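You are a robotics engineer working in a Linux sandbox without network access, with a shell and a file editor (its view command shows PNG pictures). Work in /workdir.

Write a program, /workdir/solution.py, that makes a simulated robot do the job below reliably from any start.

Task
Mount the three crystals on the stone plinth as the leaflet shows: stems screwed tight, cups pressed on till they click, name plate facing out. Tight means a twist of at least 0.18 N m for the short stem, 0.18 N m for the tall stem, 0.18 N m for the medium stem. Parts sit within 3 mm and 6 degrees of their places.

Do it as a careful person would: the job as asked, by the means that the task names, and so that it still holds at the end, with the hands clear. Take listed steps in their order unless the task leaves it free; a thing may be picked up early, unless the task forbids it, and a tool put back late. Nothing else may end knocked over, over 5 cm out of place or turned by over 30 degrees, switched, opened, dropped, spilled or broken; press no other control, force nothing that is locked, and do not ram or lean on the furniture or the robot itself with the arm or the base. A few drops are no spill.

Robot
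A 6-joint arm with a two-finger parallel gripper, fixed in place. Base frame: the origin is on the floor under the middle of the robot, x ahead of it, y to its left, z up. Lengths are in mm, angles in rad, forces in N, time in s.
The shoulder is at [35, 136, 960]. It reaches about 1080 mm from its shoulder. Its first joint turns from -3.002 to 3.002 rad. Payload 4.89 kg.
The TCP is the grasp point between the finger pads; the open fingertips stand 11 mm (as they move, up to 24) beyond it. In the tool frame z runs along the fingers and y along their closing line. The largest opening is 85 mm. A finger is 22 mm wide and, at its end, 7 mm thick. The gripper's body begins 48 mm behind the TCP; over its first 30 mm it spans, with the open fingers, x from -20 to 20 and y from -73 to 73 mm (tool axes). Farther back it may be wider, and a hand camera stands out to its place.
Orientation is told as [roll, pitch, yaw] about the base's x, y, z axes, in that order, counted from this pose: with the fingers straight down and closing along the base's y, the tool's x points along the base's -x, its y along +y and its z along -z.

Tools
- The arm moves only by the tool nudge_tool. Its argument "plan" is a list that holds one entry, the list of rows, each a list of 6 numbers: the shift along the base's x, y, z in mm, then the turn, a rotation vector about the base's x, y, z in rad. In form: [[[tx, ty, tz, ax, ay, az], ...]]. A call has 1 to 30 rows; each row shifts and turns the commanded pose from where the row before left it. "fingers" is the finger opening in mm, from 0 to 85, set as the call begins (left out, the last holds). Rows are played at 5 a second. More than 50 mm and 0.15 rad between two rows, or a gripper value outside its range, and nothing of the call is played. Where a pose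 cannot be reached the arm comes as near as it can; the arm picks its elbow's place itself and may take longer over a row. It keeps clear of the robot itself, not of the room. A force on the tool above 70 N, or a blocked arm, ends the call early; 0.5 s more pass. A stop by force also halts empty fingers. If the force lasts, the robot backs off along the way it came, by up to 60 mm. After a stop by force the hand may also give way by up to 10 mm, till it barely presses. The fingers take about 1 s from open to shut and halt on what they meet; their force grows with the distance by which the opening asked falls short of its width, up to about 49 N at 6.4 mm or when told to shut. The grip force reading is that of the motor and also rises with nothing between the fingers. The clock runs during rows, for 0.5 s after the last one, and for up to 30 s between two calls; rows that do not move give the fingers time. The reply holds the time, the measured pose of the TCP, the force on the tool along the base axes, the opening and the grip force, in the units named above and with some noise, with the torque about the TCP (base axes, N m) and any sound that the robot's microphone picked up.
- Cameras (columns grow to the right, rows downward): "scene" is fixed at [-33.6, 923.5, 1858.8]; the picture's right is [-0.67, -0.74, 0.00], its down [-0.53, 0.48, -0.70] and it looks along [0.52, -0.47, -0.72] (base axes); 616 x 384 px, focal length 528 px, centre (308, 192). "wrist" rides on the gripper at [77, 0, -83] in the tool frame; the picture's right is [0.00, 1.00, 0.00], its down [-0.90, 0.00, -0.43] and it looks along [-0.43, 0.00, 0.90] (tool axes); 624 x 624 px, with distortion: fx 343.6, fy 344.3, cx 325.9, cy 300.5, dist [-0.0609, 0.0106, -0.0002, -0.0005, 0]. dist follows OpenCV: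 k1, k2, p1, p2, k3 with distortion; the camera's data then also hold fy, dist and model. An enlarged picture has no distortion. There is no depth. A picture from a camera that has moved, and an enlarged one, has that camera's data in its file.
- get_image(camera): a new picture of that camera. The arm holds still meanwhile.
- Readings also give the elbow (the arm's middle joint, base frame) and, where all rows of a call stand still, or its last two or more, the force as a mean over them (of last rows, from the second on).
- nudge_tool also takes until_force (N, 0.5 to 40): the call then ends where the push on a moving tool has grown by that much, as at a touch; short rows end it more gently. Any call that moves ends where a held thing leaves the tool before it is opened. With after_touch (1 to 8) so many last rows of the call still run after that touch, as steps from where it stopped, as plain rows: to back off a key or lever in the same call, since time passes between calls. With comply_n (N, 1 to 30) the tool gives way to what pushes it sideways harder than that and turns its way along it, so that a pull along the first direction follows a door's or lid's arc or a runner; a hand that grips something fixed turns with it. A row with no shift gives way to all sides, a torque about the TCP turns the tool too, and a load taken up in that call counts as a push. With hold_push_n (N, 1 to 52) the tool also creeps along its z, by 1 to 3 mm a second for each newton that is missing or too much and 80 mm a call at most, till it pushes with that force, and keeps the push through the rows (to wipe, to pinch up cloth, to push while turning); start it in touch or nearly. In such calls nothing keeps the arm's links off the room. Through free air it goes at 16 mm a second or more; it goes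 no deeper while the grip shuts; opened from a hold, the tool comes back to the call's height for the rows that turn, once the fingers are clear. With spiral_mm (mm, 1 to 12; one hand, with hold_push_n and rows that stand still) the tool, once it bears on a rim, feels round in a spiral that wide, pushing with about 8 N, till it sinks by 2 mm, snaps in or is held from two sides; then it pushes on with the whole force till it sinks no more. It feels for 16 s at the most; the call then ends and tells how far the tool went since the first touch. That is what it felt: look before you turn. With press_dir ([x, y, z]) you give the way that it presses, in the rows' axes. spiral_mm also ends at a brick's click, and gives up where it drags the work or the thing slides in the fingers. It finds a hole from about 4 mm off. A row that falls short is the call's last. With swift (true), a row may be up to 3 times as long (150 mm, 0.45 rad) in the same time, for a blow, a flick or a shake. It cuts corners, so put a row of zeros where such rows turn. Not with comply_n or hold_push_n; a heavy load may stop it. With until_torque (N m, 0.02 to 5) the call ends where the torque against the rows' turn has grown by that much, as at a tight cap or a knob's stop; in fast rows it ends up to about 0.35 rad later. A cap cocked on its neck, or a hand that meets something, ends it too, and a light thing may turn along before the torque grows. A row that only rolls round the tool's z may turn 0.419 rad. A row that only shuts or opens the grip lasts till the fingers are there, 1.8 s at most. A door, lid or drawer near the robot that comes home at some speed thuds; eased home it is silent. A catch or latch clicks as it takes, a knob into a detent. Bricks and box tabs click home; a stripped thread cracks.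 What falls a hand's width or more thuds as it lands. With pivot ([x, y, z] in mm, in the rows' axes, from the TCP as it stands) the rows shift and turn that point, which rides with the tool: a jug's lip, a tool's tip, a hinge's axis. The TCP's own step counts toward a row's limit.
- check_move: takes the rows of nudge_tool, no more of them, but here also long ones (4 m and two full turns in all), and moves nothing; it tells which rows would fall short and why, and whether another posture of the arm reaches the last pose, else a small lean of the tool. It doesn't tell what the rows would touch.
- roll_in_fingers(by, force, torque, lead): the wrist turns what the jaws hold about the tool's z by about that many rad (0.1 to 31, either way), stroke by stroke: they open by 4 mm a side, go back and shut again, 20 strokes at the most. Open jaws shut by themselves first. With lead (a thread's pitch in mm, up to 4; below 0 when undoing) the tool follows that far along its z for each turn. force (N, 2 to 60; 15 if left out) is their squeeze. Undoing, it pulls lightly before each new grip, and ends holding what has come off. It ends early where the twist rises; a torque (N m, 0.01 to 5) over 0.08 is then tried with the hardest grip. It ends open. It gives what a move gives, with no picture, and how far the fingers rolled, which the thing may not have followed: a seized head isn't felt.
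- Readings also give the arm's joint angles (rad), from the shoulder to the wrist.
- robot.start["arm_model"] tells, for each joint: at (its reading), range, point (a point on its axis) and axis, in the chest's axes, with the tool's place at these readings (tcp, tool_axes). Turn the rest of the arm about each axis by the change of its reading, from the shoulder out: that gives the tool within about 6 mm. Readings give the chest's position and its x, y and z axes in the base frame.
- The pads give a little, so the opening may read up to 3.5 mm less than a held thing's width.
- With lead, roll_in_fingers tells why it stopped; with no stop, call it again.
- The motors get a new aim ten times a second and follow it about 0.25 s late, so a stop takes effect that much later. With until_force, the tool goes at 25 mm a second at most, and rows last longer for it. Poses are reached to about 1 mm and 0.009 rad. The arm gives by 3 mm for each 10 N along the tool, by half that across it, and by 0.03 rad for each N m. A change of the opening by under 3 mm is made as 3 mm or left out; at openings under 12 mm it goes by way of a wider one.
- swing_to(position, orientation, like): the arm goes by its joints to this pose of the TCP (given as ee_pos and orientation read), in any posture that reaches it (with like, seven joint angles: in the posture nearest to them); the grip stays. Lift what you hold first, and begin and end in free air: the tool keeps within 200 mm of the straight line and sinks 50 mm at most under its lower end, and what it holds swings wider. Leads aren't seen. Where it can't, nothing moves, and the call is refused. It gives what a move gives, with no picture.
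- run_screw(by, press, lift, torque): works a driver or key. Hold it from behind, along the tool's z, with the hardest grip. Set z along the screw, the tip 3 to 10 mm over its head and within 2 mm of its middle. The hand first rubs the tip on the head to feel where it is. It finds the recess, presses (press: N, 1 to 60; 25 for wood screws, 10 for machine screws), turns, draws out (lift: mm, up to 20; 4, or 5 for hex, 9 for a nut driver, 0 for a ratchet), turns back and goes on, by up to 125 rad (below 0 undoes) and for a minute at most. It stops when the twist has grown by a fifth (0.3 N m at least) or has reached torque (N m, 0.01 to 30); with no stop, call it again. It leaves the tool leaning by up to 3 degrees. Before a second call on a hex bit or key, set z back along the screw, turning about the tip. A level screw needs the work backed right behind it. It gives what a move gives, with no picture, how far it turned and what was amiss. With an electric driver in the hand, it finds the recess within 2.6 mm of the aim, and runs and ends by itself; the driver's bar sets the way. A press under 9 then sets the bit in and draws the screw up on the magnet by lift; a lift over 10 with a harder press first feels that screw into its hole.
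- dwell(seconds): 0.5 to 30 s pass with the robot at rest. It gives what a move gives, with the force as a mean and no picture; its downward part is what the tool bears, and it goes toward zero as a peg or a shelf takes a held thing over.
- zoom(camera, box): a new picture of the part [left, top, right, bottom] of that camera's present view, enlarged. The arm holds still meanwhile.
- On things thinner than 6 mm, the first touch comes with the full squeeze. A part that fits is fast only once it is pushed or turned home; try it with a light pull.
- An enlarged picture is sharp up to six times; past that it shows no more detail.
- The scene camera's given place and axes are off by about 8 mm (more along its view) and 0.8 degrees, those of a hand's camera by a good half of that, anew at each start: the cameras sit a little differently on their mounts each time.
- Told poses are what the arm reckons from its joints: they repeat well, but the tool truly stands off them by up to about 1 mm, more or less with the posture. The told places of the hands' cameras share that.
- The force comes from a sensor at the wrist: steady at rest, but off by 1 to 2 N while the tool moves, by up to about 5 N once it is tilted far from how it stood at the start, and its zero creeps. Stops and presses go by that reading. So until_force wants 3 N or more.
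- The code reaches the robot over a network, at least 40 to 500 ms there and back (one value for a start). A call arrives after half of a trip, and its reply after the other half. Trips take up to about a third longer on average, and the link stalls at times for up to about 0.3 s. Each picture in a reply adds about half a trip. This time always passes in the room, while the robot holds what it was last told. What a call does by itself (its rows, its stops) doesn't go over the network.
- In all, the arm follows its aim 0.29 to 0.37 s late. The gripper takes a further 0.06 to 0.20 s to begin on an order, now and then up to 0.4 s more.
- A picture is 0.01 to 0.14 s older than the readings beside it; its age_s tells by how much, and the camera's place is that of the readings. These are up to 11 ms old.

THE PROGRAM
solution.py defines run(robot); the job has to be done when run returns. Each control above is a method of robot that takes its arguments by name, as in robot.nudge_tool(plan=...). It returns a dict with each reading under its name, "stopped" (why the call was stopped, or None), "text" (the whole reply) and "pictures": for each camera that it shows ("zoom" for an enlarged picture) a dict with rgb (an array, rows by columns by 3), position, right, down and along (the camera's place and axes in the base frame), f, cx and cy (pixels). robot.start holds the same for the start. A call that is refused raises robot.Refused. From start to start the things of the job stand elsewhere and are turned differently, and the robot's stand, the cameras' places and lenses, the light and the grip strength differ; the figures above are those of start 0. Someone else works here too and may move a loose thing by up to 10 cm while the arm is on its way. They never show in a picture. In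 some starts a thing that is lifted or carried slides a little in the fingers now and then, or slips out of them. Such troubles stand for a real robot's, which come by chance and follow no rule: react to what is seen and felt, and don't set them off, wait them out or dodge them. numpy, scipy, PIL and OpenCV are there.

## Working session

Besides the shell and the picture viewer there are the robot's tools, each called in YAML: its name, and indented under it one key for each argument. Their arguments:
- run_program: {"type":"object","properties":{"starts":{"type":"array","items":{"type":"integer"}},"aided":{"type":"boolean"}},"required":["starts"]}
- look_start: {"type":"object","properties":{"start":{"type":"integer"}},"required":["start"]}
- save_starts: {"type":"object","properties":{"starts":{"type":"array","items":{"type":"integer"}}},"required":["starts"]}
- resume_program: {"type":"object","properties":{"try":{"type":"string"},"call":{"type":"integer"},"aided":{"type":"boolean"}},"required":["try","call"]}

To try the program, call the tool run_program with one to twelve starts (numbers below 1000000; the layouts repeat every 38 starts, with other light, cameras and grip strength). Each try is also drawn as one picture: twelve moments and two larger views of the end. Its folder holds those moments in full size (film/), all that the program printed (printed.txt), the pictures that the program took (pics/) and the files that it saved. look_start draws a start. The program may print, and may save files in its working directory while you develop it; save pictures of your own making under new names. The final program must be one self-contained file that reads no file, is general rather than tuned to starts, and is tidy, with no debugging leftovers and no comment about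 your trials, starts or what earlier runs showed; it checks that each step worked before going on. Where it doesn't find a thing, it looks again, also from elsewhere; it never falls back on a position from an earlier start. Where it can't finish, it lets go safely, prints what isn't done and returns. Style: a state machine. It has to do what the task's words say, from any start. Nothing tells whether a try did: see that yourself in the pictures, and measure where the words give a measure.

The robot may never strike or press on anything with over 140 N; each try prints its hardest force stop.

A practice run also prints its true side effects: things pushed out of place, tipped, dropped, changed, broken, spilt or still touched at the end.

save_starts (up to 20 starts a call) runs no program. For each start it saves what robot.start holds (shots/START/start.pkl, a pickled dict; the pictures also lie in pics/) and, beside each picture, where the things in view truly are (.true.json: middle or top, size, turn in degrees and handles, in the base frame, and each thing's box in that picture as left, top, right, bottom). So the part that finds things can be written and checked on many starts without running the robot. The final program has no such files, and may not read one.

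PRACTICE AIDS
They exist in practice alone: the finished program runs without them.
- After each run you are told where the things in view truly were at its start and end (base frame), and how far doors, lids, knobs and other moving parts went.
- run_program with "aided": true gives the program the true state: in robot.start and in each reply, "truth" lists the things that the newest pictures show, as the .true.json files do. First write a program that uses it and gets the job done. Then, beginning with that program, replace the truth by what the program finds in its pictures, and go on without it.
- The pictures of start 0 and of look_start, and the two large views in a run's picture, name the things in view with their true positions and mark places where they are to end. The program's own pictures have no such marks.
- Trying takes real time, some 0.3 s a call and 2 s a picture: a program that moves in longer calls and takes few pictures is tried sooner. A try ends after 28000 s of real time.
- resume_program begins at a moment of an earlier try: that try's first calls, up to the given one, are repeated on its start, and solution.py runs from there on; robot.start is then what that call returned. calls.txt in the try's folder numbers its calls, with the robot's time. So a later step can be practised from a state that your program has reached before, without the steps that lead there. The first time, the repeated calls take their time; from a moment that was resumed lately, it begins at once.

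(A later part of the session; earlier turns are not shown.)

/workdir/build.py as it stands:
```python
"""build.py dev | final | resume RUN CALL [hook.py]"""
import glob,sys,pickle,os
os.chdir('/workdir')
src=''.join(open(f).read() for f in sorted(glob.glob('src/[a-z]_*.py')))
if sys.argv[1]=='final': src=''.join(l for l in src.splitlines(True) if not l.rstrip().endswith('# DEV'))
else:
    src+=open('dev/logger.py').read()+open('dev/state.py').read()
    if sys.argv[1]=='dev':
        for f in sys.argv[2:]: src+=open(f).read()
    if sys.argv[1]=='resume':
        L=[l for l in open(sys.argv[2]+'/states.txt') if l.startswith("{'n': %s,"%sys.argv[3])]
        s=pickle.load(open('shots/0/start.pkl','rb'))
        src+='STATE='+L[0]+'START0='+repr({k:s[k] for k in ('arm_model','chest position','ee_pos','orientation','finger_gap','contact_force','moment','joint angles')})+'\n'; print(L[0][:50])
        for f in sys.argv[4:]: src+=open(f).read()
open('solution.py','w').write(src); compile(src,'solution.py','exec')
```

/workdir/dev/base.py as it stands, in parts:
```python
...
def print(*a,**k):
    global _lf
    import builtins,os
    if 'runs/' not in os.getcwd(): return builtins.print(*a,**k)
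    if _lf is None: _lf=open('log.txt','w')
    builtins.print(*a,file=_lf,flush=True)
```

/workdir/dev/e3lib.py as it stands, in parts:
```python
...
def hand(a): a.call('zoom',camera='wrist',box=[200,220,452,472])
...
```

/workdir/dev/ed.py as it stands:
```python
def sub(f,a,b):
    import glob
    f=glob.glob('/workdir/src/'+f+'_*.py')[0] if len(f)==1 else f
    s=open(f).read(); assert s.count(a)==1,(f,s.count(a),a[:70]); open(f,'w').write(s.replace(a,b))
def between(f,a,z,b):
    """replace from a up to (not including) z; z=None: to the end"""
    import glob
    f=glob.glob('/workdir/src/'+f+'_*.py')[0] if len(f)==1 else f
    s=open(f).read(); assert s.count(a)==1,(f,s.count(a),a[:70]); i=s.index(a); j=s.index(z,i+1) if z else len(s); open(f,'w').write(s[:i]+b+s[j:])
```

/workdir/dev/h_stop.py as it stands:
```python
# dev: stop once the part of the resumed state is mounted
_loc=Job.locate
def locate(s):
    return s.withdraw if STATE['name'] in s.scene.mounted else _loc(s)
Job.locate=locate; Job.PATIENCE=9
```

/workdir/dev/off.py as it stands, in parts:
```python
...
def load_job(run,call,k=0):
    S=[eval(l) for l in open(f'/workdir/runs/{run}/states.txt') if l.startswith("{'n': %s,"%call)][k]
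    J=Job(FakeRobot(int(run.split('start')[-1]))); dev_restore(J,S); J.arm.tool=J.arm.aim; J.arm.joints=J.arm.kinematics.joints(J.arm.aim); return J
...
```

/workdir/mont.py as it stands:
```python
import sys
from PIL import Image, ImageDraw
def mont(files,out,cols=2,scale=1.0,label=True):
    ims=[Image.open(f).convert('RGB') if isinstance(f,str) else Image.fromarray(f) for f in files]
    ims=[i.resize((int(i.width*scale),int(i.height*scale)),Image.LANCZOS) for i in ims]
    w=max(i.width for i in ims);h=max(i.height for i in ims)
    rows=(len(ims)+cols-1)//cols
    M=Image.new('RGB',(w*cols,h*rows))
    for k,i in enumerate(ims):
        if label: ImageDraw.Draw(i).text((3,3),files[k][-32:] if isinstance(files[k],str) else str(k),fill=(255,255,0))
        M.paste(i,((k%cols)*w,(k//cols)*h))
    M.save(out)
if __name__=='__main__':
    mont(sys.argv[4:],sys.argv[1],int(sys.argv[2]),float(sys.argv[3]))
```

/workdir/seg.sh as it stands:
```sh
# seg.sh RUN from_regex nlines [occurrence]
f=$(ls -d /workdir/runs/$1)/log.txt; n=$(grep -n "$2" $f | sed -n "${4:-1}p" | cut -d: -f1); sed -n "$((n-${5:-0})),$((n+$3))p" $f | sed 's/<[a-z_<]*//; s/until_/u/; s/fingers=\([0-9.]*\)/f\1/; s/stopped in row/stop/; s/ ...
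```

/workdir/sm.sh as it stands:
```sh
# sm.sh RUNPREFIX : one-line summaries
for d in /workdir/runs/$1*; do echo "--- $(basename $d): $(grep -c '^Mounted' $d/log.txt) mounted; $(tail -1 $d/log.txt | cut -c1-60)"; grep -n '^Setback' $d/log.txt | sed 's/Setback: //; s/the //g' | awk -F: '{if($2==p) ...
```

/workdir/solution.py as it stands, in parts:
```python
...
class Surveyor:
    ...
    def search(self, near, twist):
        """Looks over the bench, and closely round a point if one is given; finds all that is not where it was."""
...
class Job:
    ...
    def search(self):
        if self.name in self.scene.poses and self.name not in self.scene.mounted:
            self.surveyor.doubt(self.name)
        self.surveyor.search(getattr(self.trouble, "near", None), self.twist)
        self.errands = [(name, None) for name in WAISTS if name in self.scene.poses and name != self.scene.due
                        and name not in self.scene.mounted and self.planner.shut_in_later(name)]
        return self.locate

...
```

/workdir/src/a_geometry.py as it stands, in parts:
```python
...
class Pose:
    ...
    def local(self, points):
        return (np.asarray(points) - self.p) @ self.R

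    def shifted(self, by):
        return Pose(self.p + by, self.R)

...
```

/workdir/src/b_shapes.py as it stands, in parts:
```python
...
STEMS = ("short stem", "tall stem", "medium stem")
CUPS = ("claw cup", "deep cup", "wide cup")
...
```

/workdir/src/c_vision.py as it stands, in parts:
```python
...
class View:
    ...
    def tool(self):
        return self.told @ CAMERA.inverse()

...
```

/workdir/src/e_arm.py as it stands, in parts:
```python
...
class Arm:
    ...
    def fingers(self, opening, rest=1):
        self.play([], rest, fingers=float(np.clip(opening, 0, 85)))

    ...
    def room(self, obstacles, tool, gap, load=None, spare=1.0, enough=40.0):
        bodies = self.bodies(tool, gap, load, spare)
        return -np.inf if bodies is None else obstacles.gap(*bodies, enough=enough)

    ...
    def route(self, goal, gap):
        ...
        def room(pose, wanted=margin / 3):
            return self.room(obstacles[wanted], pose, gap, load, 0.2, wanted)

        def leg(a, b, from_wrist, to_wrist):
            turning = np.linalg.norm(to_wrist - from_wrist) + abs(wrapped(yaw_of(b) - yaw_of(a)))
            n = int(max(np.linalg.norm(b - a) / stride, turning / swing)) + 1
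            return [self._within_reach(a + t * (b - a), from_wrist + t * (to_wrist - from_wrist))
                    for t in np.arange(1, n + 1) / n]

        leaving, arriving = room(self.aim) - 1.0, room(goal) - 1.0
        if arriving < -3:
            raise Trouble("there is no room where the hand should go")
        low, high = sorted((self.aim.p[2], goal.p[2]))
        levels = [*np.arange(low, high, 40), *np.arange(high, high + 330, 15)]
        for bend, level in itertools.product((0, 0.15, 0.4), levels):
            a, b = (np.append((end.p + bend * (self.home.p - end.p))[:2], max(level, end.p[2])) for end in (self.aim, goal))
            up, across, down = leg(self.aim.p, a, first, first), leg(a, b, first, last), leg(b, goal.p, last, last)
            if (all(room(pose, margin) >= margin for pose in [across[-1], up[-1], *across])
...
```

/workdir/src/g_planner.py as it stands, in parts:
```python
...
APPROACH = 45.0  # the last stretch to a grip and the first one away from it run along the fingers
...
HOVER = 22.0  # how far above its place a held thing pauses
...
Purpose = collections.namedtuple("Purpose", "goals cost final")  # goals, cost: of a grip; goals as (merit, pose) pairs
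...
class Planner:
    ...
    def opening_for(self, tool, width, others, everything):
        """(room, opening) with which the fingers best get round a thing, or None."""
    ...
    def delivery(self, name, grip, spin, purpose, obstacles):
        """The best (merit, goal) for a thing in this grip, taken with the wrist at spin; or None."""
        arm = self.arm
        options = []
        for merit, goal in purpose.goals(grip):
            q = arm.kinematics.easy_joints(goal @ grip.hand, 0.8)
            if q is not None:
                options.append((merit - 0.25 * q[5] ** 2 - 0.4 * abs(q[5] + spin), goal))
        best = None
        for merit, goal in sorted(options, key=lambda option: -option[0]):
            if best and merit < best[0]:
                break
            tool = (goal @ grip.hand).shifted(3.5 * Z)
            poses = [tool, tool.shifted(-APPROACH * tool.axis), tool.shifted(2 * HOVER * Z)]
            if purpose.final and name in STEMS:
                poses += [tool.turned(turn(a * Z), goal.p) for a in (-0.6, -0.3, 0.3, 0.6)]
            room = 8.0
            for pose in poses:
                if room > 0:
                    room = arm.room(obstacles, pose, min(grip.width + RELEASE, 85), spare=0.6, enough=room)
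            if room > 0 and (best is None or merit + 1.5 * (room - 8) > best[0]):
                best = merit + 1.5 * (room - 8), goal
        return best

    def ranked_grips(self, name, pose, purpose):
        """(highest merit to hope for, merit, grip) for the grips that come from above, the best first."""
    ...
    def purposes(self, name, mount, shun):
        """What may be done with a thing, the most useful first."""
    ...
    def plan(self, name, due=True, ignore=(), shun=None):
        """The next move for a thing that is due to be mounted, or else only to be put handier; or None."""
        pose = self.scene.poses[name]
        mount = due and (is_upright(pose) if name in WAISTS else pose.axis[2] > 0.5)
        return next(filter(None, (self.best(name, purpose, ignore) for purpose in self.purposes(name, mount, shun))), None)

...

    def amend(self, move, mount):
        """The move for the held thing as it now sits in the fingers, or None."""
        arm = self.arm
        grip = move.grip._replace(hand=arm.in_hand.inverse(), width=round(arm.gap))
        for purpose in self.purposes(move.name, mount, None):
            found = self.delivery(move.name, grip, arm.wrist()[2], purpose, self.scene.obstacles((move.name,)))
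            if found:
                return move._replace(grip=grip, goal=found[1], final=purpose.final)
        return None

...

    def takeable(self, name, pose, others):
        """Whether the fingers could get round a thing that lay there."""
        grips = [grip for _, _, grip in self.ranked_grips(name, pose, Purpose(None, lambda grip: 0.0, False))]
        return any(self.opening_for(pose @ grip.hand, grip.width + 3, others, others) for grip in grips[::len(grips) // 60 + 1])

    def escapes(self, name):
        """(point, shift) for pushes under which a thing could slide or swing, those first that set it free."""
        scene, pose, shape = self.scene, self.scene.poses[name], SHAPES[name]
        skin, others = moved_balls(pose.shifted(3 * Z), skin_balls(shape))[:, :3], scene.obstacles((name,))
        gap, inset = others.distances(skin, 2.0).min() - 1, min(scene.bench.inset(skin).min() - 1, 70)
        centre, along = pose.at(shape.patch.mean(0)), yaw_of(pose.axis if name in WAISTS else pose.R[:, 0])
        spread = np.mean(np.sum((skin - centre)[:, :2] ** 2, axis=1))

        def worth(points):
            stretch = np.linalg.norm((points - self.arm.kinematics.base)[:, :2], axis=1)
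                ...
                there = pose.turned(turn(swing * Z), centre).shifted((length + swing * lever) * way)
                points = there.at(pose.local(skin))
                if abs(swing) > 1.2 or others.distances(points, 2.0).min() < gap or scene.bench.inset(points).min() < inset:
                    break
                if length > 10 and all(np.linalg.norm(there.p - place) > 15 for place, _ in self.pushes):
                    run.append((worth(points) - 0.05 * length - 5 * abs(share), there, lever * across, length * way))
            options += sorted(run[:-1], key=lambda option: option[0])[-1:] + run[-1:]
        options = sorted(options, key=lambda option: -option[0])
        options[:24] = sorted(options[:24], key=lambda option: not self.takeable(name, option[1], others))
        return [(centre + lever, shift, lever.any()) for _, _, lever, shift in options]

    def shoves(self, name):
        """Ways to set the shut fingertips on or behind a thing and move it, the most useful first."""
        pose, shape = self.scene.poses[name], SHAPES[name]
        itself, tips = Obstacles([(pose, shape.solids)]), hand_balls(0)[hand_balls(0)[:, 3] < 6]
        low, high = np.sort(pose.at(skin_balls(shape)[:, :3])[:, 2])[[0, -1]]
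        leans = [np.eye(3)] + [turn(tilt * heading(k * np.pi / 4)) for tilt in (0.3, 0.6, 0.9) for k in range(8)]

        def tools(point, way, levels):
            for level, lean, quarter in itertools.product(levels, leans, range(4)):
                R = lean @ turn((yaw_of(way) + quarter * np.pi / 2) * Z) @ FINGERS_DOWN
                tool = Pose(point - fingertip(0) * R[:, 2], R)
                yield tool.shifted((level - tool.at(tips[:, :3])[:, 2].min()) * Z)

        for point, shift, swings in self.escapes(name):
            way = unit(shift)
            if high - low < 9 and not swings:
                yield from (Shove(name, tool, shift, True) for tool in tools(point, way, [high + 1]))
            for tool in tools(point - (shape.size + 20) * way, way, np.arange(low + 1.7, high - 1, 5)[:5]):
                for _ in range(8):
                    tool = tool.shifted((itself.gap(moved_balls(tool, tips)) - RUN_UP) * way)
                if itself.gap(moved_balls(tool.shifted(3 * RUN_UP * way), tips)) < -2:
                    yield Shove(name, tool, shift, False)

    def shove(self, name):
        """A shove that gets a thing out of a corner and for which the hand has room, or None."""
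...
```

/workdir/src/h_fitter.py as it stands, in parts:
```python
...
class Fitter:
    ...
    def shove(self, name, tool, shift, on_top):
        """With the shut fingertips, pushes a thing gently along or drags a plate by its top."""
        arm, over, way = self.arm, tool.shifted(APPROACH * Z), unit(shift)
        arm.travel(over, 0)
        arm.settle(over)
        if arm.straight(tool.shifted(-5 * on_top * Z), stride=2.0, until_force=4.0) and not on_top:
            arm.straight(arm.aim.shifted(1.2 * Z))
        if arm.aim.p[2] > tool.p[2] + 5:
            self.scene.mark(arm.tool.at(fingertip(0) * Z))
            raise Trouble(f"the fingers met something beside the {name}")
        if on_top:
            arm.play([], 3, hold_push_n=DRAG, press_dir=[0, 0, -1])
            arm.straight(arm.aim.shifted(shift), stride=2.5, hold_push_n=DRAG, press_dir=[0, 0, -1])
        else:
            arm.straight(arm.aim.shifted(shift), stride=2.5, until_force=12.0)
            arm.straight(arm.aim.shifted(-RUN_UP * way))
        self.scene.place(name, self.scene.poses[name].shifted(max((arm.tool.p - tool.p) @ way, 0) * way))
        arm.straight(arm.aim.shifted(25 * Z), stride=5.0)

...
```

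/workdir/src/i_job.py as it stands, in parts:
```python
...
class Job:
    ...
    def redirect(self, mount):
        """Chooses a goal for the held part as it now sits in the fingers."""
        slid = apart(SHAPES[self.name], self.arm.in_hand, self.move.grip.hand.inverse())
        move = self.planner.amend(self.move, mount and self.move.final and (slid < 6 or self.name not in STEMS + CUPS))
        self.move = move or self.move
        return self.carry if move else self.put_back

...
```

```bash
cd /workdir && cat > /tmp/e.py <<'E'
exec(open('/workdir/dev/ed.py').read())
between('g','    def takeable(self','    def escapes(','''    def ease(self, name, pose, others):
        """How well the fingers could get round a thing that lay there: 0 not at all, 1 barely, 2 with room to spare."""
        grips = [grip for _, _, grip in self.ranked_grips(name, pose, Purpose(None, lambda grip: 0.0, False))]
        return sum(any(self.opening_for(pose @ grip.hand, grip.width + play, others, others)
                       for grip in grips[::len(grips) // 60 + 1]) for play in (3, 16))

''')
sub('g','key=lambda option: not self.takeable(name, option[1], others))','key=lambda option: -self.ease(name, option[1], others))')
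sub('g','"""(point, shift) for pushes under which a thing could slide or swing, those first that set it free."""','"""(point, shift, whether it swings) for pushes under which a thing could move, those first that set it free."""')
sub('g','poses = [tool, tool.shifted(-APPROACH * tool.axis), tool.shifted(2 * HOVER * Z)]','poses = [tool, tool.shifted(-APPROACH * tool.axis)] + [tool.shifted(k * HOVER * Z) for k in (1, 2, 3, 4)]')
sub('g','def amend(self, move, mount):','def amend(self, move, mount, shun):')
sub('g','self.purposes(move.name, mount, None)','self.purposes(move.name, mount, shun)')
sub('i','''        """Chooses a goal for the held part as it now sits in the fingers."""''','''        """Chooses a goal for the held part as it now sits in the fingers; after repeated setbacks, one elsewhere."""''')
sub('i','''        move = self.planner.amend(self.move, mount and self.move.final and (slid < 6 or self.name not in STEMS + CUPS))''','''        mount = mount and self.move.final and (slid < 6 or self.name not in STEMS + CUPS)
        move = self.planner.amend(self.move, mount, self.move.goal.p if self.stumbles > 2 else None)''')
sub('e','leaving, arriving = room(self.aim) - 1.0, room(goal) - 1.0','leaving, arriving = (min(room(end) - 1.0, room(end) / 2) for end in (self.aim, goal))')
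E
python /tmp/e.py; cat > /tmp/a.py <<'E'
exec(open('/workdir/dev/off.py').read())
for run,call in (('032_start46',109),('032_start48',109),('036_start48',123),('032_start46',348)):
    J=load_job(run,call,-1); print(run,call)
    for k in range(5):
        m=J.planner.plan('step plate')
        if m: print('  grip',m.grip.hand.p,m.final); break
        t=time.time(); s=J.planner.shove('step plate'); pl=J.scene.poses['plinth']; print('  ',pl.local(J.scene.poses['step plate'].p),s and (s.shift@pl.R,s.on_top,s.tool.axis),round(time.time()-t,1))
        if not s: break
        J.scene.poses['step plate']=J.scene.poses['step plate'].shifted(s.shift)
E
OMP_NUM_THREADS=1 timeout 500 python /tmp/a.py; ./sm.sh 032_start47 12; ./seg.sh 032_start47 'claw cup slid' 50 1 16 | grep -v 'pic[0-9]\|JUDGE' | cut -c1-160
```

```text
032_start46 109
   [ 20.39 -74.61   0.78] (array([80.  ,  0.85,  0.  ]), False, array([ 0.,  0., -1.])) 1.4
  grip [-48.     0.    23.78] True
032_start48 109
   [ 9.65 79.14  0.87] (array([-48.6 ,  11.74,   0.  ]), False, array([ 0.,  0., -1.])) 4.1
  grip [ 0.    0.   23.78] True
036_start48 123
   [-32.47  86.91   0.47] (array([-17.62,   9.46,   0.  ]), False, array([ 0.,  0., -1.])) 4.1
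  grip [ 0.    0.   23.78] True
032_start46 348
   [-72.34 -75.54   0.94] (array([  5.48, -19.24,   0.  ]), False, array([ 0.,  0., -1.])) 2.8
  grip [ 0.    0.   23.78] True
--- 032_start47: 5 mounted; Not done: deep cup, wide cup, rose quartz ball, amethyst poi
89:TEST DROP step plate at [636. 238. 806.].
554:medium stem slid in fingers. x2
725:TEST DROP claw cup at [576. 402. 834.].
816:claw cup slid in fingers.
828:claw cup had to be laid down.
951:claw cup slid in fingers.
977:claw cup is not where it was.
1035:claw cup is nowhere to be seen. x3
1284:TEST DROP deep cup at [814. 319. 945.].
1350:deep cup is not where it was. x6
1732:deep cup is nowhere to be seen.
1791:deep cup is not where it was. x2
LAST LOOK claw cup 0.5 0.83 err[0.2,-0.5,0.5] tilt 40/40
#561 take 9 uforce=9.0| [557.1,397.5,773.7] [0.211,-0.143,-0.189] F[0.1,0.2,0.2] M[-0.06,0.05,-0.01] g59.1/0 
#562 fingers 1 f0.0| [557.1,397.3,773.8] [0.211,-0.143,-0.189] F[0.2,0.3,0.6] M[-0.10,0.09,0.00] g45.9/39 
#563 fingers 1 f0.0| [557.1,397.3,773.8] [0.211,-0.143,-0.189] F[0.1,0.4,0.6] M[-0.11,0.07,-0.01] g45.9/39 
HOLD claw cup stay 0.77 0.8 slid 0.78 1.7 held: err[0.2,-0.7,0.4] tilt 40/40 seen: err[0.8,-0.6,0.0] tilt 40/40
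#565 lift 5 uforce=16.0| [557.0,397.3,797.2] [0.211,-0.143,-0.189] F[0.8,0.4,-1.2] M[-0.08,0.10,-0.03] g45.9/40 
== carry claw cup (call 565, cpu 155, real 1511)
#566 travel 11 | [669.5,390.2,791.9] [-0.002,0.518,0.016] F[-0.6,-0.3,0.3] M[0.04,-0.16,-0.02] g45.9/39 
HOLD claw cup stay 0.84 0.5 slid 0.86 1.0 held: err[0.1,-1.0,0.5] tilt 0/1 seen: err[0.3,-0.6,-0.6] tilt 0/1
== set_down claw cup (call 567, cpu 155, real 1515)
#568 hover 2 | [669.5,390.4,792.0] [-0.002,0.516,0.016] F[-0.8,-0.4,0.3] M[0.08,-0.20,-0.04] g45.9/39 
#569 settle 2 | [670.5,390.5,792.2] [0.007,0.520,0.010] F[-0.9,-0.4,0.3] M[0.05,-0.21,-0.04] g45.9/39 
#570 lower 22 uforce=4.0| [671.3,389.6,781.1] [0.002,0.523,0.007] F[-2.1,-2.1,7.9] M[-0.16,-0.04,-0.09] g8.1/40 stop 10: the held thing left the tool
#571 fingers 3 f0.0| [671.3,389.8,781.2] [0.000,0.525,0.007] F[-2.0,-1.7,7.8] M[-0.16,-0.07,-0.06] g8.1/40 
Setback: the claw cup slid in the fingers.
== recover claw cup (call 571, cpu 155, real 1520)
#572 back_off 6 uforce=20.0| [670.4,390.2,803.5] [0.007,0.520,0.011] F[-0.1,-0.3,0.0] M[0.04,-0.09,-0.04] g8.1/40 
HOLD claw cup stay 0.07 0.4 slid 0.17 12.1 held: err[7.9,15.2,8.1] tilt 0/52 seen: err[6.1,13.3,12.2] tilt 21/52
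HOLD claw cup stay 0.06 0.1 slid 0.22 20.3 held: err[7.9,15.2,8.1] tilt 0/53 seen: err[5.1,12.6,14.2] tilt 42/53
== shed claw cup (call 574, cpu 157, real 1526)
#575 travel 3 | [661.4,390.9,823.2] [0.012,0.513,0.022] F[-0.4,-0.7,0.2] M[0.08,-0.14,-0.06] g8.1/40 
#576 shed 29 uforce=4.0| [661.3,391.2,781.9] [0.012,0.515,0.023] F[-0.2,-0.3,1.4] M[0.07,-0.15,-0.03] g8.1/40 stop 16: touch
#577 fingers 1 f21.1| [661.4,391.2,781.8] [0.012,0.515,0.023] F[-0.5,-0.5,1.3] M[0.10,-0.14,-0.04] g20.7/0 
#578 let_go 6 | [683.5,390.9,821.2] [0.012,0.513,0.022] F[-0.3,-1.0,0.7] M[0.12,-0.11,-0.08] g20.7/0 
Setback: the claw cup had to be laid down.
== recover claw cup (call 578, cpu 157, real 1534)
#579 back_off 6 uforce=20.0| [683.5,391.3,846.2] [0.012,0.513,0.022] F[-0.7,-0.5,0.5] M[0.05,-0.16,-0.03] g20.7/0 
== search claw cup (call 579, cpu 157, real 1535)
#580 fingers 1 f85.0| [683.4,391.3,846.0] [0.012,0.515,0.023] F[-0.8,-0.7,0.5] M[0.09,-0.13,-0.06] g85.2/0 
#581 travel 7 | [770.6,332.0,1014.1] [0.194,0.264,-0.080] F[-0.6,0.0,0.0] M[-0.03,-0.11,-0.02] g85.2/0 
#583 travel 9 | [580.8,296.0,996.9] [0.398,-0.459,-0.100] F[1.1,0.8,0.4] M[-0.15,0.19,-0.03] g85.2/0 
#585 travel 13 | [655.0,532.6,993.8] [-0.527,0.068,0.469] F[0.3,-0.2,1.3] M[0.02,0.06,-0.05] g85.2/0 
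#587 travel 16 | [647.3,-35.5,1091.9] [0.012,0.052,-0.101] F[0.0,0.4,0.5] M[-0.12,0.02,-0.02] g85.2/0 
#590 travel 7 | [649.4,150.5,1091.5] [0.002,0.054,-0.072] F[0.3,-0.3,0.6] M[0.04,0.03,-0.01] g85.2/0 
#593 travel 7 | [649.8,335.6,1091.6] [-0.016,0.056,-0.028] F[0.1,-0.4,0.6] M[0.02,-0.01,-0.03] g85.2/0 
#596 travel 7 | [648.6,520.0,1091.5] [-0.022,0.044,0.009] F[-0.1,-0.4,0.3] M[0.03,-0.05,-0.02] g85.2/0 
#599 travel 7 | [569.7,632.6,1083.7] [0.164,-0.191,0.012] F[0.8,-0.1,0.3] M[-0.04,0.11,0.00] g85.2/0 
#602 travel 6 | [721.5,611.1,1068.3] [0.223,-0.333,0.005] F[0.3,0.8,0.3] M[-0.16,0.08,-0.05] g85.2/0 
#605 travel 6 | [754.7,472.6,1084.7] [0.110,-0.227,0.016] F[0.6,0.6,0.0] M[-0.12,0.10,-0.03] g85.2/0 
#608 travel 6 | [798.7,320.1,1092.2] [0.030,-0.093,0.003] F[0.1,0.5,0.7] M[-0.10,0.03,-0.02] g85.2/0 
#611 travel 7 | [849.5,148.8,1091.6] [0.000,0.052,-0.016] F[-0.2,0.1,0.4] M[-0.02,-0.02,-0.01] g85.2/0 
#614 travel 7 | [795.9,-23.9,1092.4] [-0.015,-0.094,-0.038] F[0.1,0.4,0.6] M[-0.07,0.04,-0.04] g85.2/0 
```

```bash
cd /workdir && grep -n -A22 '^def hand_balls' src/*.py | cut -d- -f3- | cut -c1-150; grep -n -A14 '^def skin_balls' src/*.py | cut -d- -f3- | cut -c1-150
```

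```text
src/b_shapes.py:299:def hand_balls(gap):
    """Balls (x, y, z, radius) in the tool frame that cover the hand with a safe margin."""
    tip, half = fingertip(gap), gap / 2
    side = [(x, half + y, tip - z, 1.2) for x in (-11, -5.5, 0, 5.5, 11) for y in (0, 7.5)
            for z in (0, 6, 12, 19, 26, 33)]
    side += [(x, half + 10.5, tip - z, 5.5) for x in (-4, 4) for z in (10, 17, 24, 31, 38)]
    side += [(x, half + y, tip - 49, 14) for x in (-6, 6) for y in (13, 22)]
    for t in (0.33, 0.67, 1.0):
        side.append((0, half + 24 + t * (35 - half), tip - 49 - t * (tip + 30), 15))
        side += [(x, 14 + (1 - t) * half, tip - 49 - t * (tip + 23), 12) for x in (-12, 12)]
    side += [(0, 18, -69, 24), (0, 35, -90, 24), (20, 20, -110, 16), (-20, 20, -110, 16)]
    middle = [(86.5, 0, -97, 26), (60, 0, -108, 19), (35, 0, -113, 19), (-40, 0, -95, 26), (-40, 0, -110, 26)]
    middle += [(0, 0, -z, 47) for z in range(130, 280, 28)]
    return np.vstack([side, np.array(side) * [1, -1, 1, 1], middle])


def hand_hulls(gap):
    """Corner points of the pieces of the hand that the camera sees."""
    tip, half = fingertip(gap), gap / 2

    def block(x, ys, zs):
        return np.array(list(itertools.product((-x, x), ys, zs)), float)

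src/b_shapes.py:333:def skin_balls(shape):
    """Small balls all over a thing, in its own frame."""
    points = []
    for x, y, z, hx, hy, hz, is_round in shape.solids:
        for level in np.linspace(z - hz, z + hz, int(hz / 6) + 2):
            ring = circle((0, 0, level), hx, 10) if is_round else rectangle(hx, hy, level, 8)
            points.append(ring[:, :3] + [x, y, 0])
    points = np.vstack(points)
    return np.column_stack([points, np.full(len(points), 0.5)])
```

```bash
cd /workdir && cat > /tmp/e.py <<'E'
exec(open('/workdir/dev/ed.py').read())
sub('g','tools(point, way, [high + 1])','tools(point, way, [high + 2])')
sub('h','tool.shifted(-5 * on_top * Z)','tool.shifted(-6 * on_top * Z)')
E
python /tmp/e.py; OMP_NUM_THREADS=1 timeout 500 python /tmp/a.py; python build.py resume runs/032_start48 109 dev/h_stop.py
```

```text
032_start46 109
   [ 20.39 -74.61   0.78] (array([80.  ,  0.85,  0.  ]), True, array([ 0.,  0., -1.])) 1.4
  grip [-48.     0.    23.78] True
032_start48 109
   [ 9.65 79.14  0.87] (array([-14.49,  13.79,   0.  ]), True, array([ 0.,  0., -1.])) 3.7
  grip [-36.     0.    23.78] True
036_start48 123
   [-32.47  86.91   0.47] (array([-17.62,   9.46,   0.  ]), False, array([ 0.,  0., -1.])) 4.1
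  grip [ 0.    0.   23.78] True
032_start46 348
   [-72.34 -75.54   0.94] (array([  5.48, -19.24,   0.  ]), False, array([ 0.,  0., -1.])) 2.8
  grip [ 0.    0.   23.78] True
{'n': 109, 'state': 'decide', 'poses': {'plinth': 
```

resume_program:
  try: "032_start48"
  call: 109
  aided: true

```text
start 48: the program ran to its end; ended at 289 s after 44 calls; force stops 0; side effects: none; picture: runs/037_start48/film.png
truly, at the start (base frame, mm): stone plinth middle [904.0, 251.0, 764.0], turned 95.0 degrees; step plate middle [667.0, 258.0, 761.0], turned -80.0 degrees; name plate middle [814.0, -28.0, 765.0], turned -103.0 degrees; rose quartz ball middle [776.0, 131.0, 764.0], turned 129.0 degrees; amethyst point middle [761.0, 233.0, 778.0], turned 152.0 degrees; selenite tower middle [917.0, 66.0, 774.0], turned -173.0 degrees; short stem middle [594.0, 315.0, 753.0], turned -103.0 degrees; claw cup middle [724.0, 490.0, 767.0], turned -166.0 degrees; tall stem middle [778.0, 414.0, 757.0], turned -34.0 degrees; deep cup middle [641.0, 489.0, 756.0], turned 174.0 degrees; medium stem middle [706.0, 422.0, 753.0], turned -51.0 degrees; wide cup middle [730.0, 563.0, 760.0], turned 162.0 degrees
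truly, at the end (base frame, mm): stone plinth middle [904.0, 251.0, 764.0], turned 95.0 degrees; step plate middle [890.0, 249.0, 776.0], turned -85.0 degrees; name plate middle [814.0, -28.0, 765.0], turned -103.0 degrees; rose quartz ball middle [776.0, 131.0, 764.0], turned 129.0 degrees; amethyst point middle [761.0, 233.0, 778.0], turned 152.0 degrees; selenite tower middle [917.0, 66.0, 774.0], turned -173.0 degrees; short stem middle [594.0, 315.0, 753.0], turned -103.0 degrees; claw cup middle [724.0, 490.0, 767.0], turned -166.0 degrees; tall stem middle [778.0, 414.0, 757.0], turned -34.0 degrees; deep cup middle [641.0, 489.0, 756.0], turned 174.0 degrees; medium stem middle [706.0, 422.0, 754.0], turned -51.0 degrees; wide cup middle [730.0, 563.0, 760.0], turned 162.0 degrees
```

```bash
cd /workdir && grep 'INSPECT\|Setback\|MOVE\|shove<make_room' runs/037_start48/log.txt | cut -c1-190;  python build.py resume runs/032_start46 109 dev/h_stop.py
```

```text
#111 t213 travel<shove<make_room 30 | [822.4,260.2,857.1] [0.014,-0.031,-1.991] F[-0.6,0.5,-0.3] M[-0.10,-0.10,0.00] g0.0/30 
#112 t214 travel<shove<make_room 4 | [823.8,252.7,816.5] [0.000,0.000,-2.234] F[0.4,0.2,-0.1] M[-0.05,0.04,0.00] g0.0/31 
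#113 t220 shove<make_room 26 until_force=4.0| [824.1,252.6,768.7] [0.000,0.000,-2.234] F[0.3,-0.2,-0.3] M[0.01,0.02,0.00] g0.0/31 stopped in row 26: touch
#114 t221 shove<make_room 3 hold_push_n=11.0| [824.2,252.7,768.6] [0.000,0.000,-2.234] F[-2.8,-0.8,9.5] M[-0.03,0.13,-0.02] g0.0/32 
#115 t224 shove<make_room 9 hold_push_n=11.0| [814.3,238.6,768.7] [0.003,0.007,-2.234] F[3.6,4.4,10.3] M[-0.08,0.10,-0.03] g0.0/32 
#116 t226 shove<make_room 6 | [811.7,237.0,787.4] [0.002,-0.002,-2.234] F[0.1,1.0,-0.8] M[-0.16,-0.02,0.00] g0.0/31 
Setback: the step plate had to be pushed clear.
INSPECT step plate 0.78 [ 0.5 -0.1 -0.4] err[-0.9,0.1,-0.0] tilt 0/0 yaw-0.1
MOVE step plate True w 44 slant 0 open 47.6 merit -9.1 [890. 249. 773.] 1.0
INSPECT step plate 0.77 [-0.1 -0.5  0.2] err[-0.1,-0.1,-0.3] tilt 0/0 yaw+0.4
{'n': 109, 'state': 'decide', 'poses': {'plinth': 
```

resume_program:
  try: "032_start46"
  call: 109
  aided: true

```text
start 46: the program ran to its end; ended at 299 s after 44 calls; force stops 0; side effects: none; picture: runs/038_start46/film.png
truly, at the start (base frame, mm): stone plinth middle [772.0, 79.0, 764.0], turned -95.0 degrees; step plate middle [630.0, 45.0, 761.0], turned -97.0 degrees; name plate middle [785.0, -207.0, 765.0], turned -92.0 degrees; rose quartz ball middle [619.0, -209.0, 774.0], turned -167.0 degrees; amethyst point middle [722.0, -324.0, 751.0], turned -41.0 degrees; selenite tower middle [893.0, -206.0, 774.0], turned 86.0 degrees; short stem middle [553.0, 204.0, 753.0], turned -142.0 degrees; claw cup middle [603.0, 346.0, 757.0], turned 106.0 degrees; tall stem middle [589.0, 240.0, 754.0], turned 37.0 degrees; deep cup middle [755.0, 464.0, 756.0], turned -177.0 degrees; medium stem middle [691.0, 483.0, 753.0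], turned -159.0 degrees; wide cup middle [888.0, 37.0, 750.0], turned -155.0 degrees; plate rest middle [630.0, 45.0, 749.0], turned -97.0 degrees; peg board middle [740.0, 335.0, 749.0], turned -90.0 degrees; crystal board middle [710.0, -204.0, 749.0], turned -92.0 degrees
truly, at the end (base frame, mm): stone plinth middle [772.0, 79.0, 764.0], turned -95.0 degrees; step plate middle [786.0, 78.0, 776.0], turned -95.0 degrees; name plate middle [785.0, -207.0, 765.0], turned -92.0 degrees; rose quartz ball middle [619.0, -209.0, 774.0], turned -167.0 degrees; amethyst point middle [722.0, -324.0, 751.0], turned -41.0 degrees; selenite tower middle [893.0, -206.0, 774.0], turned 86.0 degrees; short stem middle [553.0, 204.0, 753.0], turned -142.0 degrees; claw cup middle [603.0, 346.0, 757.0], turned 106.0 degrees; tall stem middle [589.0, 240.0, 754.0], turned 37.0 degrees; deep cup middle [755.0, 464.0, 756.0], turned -177.0 degrees; medium stem middle [691.0, 483.0, 753.0], turned -159.0 degrees; wide cup middle [888.0, 37.0, 750.0], turned -155.0 degrees; plate rest middle [630.0, 45.0, 749.0], turned -97.0 degrees; peg board middle [740.0, 335.0, 749.0], turned -90.0 degrees; crystal board middle [710.0, -204.0, 749.0], turned -92.0 degrees
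```

```bash
cd /workdir && grep 'INSPECT\|Setback\|MOVE\|shove<make_room' runs/038_start46/log.txt | cut -c1-190
```

```text
#111 t220 travel<shove<make_room 30 | [695.7,64.6,815.9] [0.000,-0.002,-1.641] F[0.0,0.1,-0.8] M[0.02,-0.01,-0.01] g0.0/35 
#112 t226 shove<make_room 26 until_force=4.0| [695.6,64.8,768.8] [0.000,-0.002,-1.641] F[0.3,0.0,-0.6] M[0.03,0.05,0.00] g0.0/35 stopped in row 26: touch
#113 t227 shove<make_room 3 hold_push_n=11.0| [695.7,64.7,768.7] [0.002,-0.002,-1.641] F[-3.1,0.0,11.2] M[0.07,0.11,0.00] g0.0/38 
#114 t234 shove<make_room 30 hold_push_n=11.0| [692.3,-5.5,769.0] [0.005,0.002,-1.641] F[-0.4,6.4,12.1] M[0.08,0.03,-0.03] g0.0/38 
#115 t235 shove<make_room 3 hold_push_n=11.0| [689.3,-15.4,768.8] [0.007,0.002,-1.639] F[2.6,5.0,10.4] M[0.06,0.11,0.00] g0.0/38 
#116 t237 shove<make_room 6 | [688.3,-17.9,788.0] [0.002,-0.005,-1.639] F[0.1,0.1,-1.5] M[-0.01,0.02,-0.02] g0.0/35 
Setback: the step plate had to be pushed clear.
INSPECT step plate 0.79 [-0.3 -0.5  0.2] err[-0.2,0.0,0.7] tilt 0/0 yaw+179.7
MOVE step plate True w 44 slant 0 open 60 merit -6.2 [786.  78. 773.] 1.0
INSPECT step plate 0.82 [-0.1  0.4  0.6] err[-0.3,0.1,0.4] tilt 0/0 yaw-179.7
```

```bash
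cd /workdir && rm -rf dev/src_039 && cp -r src dev/src_039 && python build.py final && wc solution.py && cat > dev/lint.py <<'E'
import ast,re,collections
s=open('/workdir/solution.py').read(); t=ast.parse(s)
words=collections.Counter(re.findall(r'[A-Za-z_]\w*',re.sub(r'""".*?"""|#.*?\n','\n',s,flags=re.S)))
defs=[n.name for n in ast.walk(t) if isinstance(n,(ast.FunctionDef,ast.ClassDef))]+[n.id for n in ast.walk(t) if isinstance(n,ast.Name) and isinstance(n.ctx,ast.Store)]+[n.attr for n in ast.walk(t) if isinstance(n,ast.Attribute) and isinstance(n.ctx,ast.Store)]+[a.asname or a.name for n in ast.walk(t) if isinstance(n,(ast.Import,ast.ImportFrom)) for a in n.names]
print('unused',sorted({d for d in defs if words[d]<2}))
for f in ast.walk(t):
    if isinstance(f,ast.FunctionDef):
        loads={n.id for n in ast.walk(f) if isinstance(n,ast.Name) and isinstance(n.ctx,ast.Load)}
        un={n.id for n in ast.walk(f) if isinstance(n,ast.Name) and isinstance(n.ctx,ast.Store)}|{a.arg for a in f.args.args}
        un-=loads|{'_','self','cls'}
        if un: print('local',f.name,un)
for i,l in enumerate(s.splitlines(),1):
    if len(l)>130 or re.search(r'dev_|DEV|Spy|truth|open\(|pickle|print\(',l): print(i,len(l),l.strip()[:110])
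E
python dev/lint.py; sed -n 1,32p solution.py
```

```text
  2654  16712 136351 solution.py
unused ['__matmul__']
local colour_from {'eye'}
local outline {'eye'}
local overview {'scene'}
local read_bench {'scores'}
1530 136 attitudes = [attitude @ aslant for attitude in level_attitudes(lift, np.pi * (1 + bool(pitch or roll)), 8 / sh
2439 45 print(f"Setback: {trouble}.")
2495 38 print(f"Mounted: {name}.")
2650 96 print(f"Not done: {', '.join(undone)}." if undone else "The crystal stand is complete.")
"""Mounts three crystals on a stone plinth, as the leaflet shows.

The hand camera is calibrated on the plinth, and every thing is found by fitting its
known outline to several pictures. Grips and paths are planned against a model of what
was seen. A state machine (class Job) takes the steps of the leaflet in their order.
Lengths are in mm, angles in rad, forces in N.
"""
import collections
import contextlib
import functools
import itertools

import cv2
import numpy as np
from scipy import ndimage
from scipy.spatial.transform import Rotation

X, Y, Z = np.eye(3)
FINGERS_DOWN = np.diag([-1.0, 1.0, -1.0])


class Trouble(Exception):
    """A step did not work; it may be tried again."""


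class Lost(Trouble):
    """A thing is not where it was believed to be; near is where it was last known."""

    def __init__(self, text, near=None):
        super().__init__(text)
        self.near = near
```

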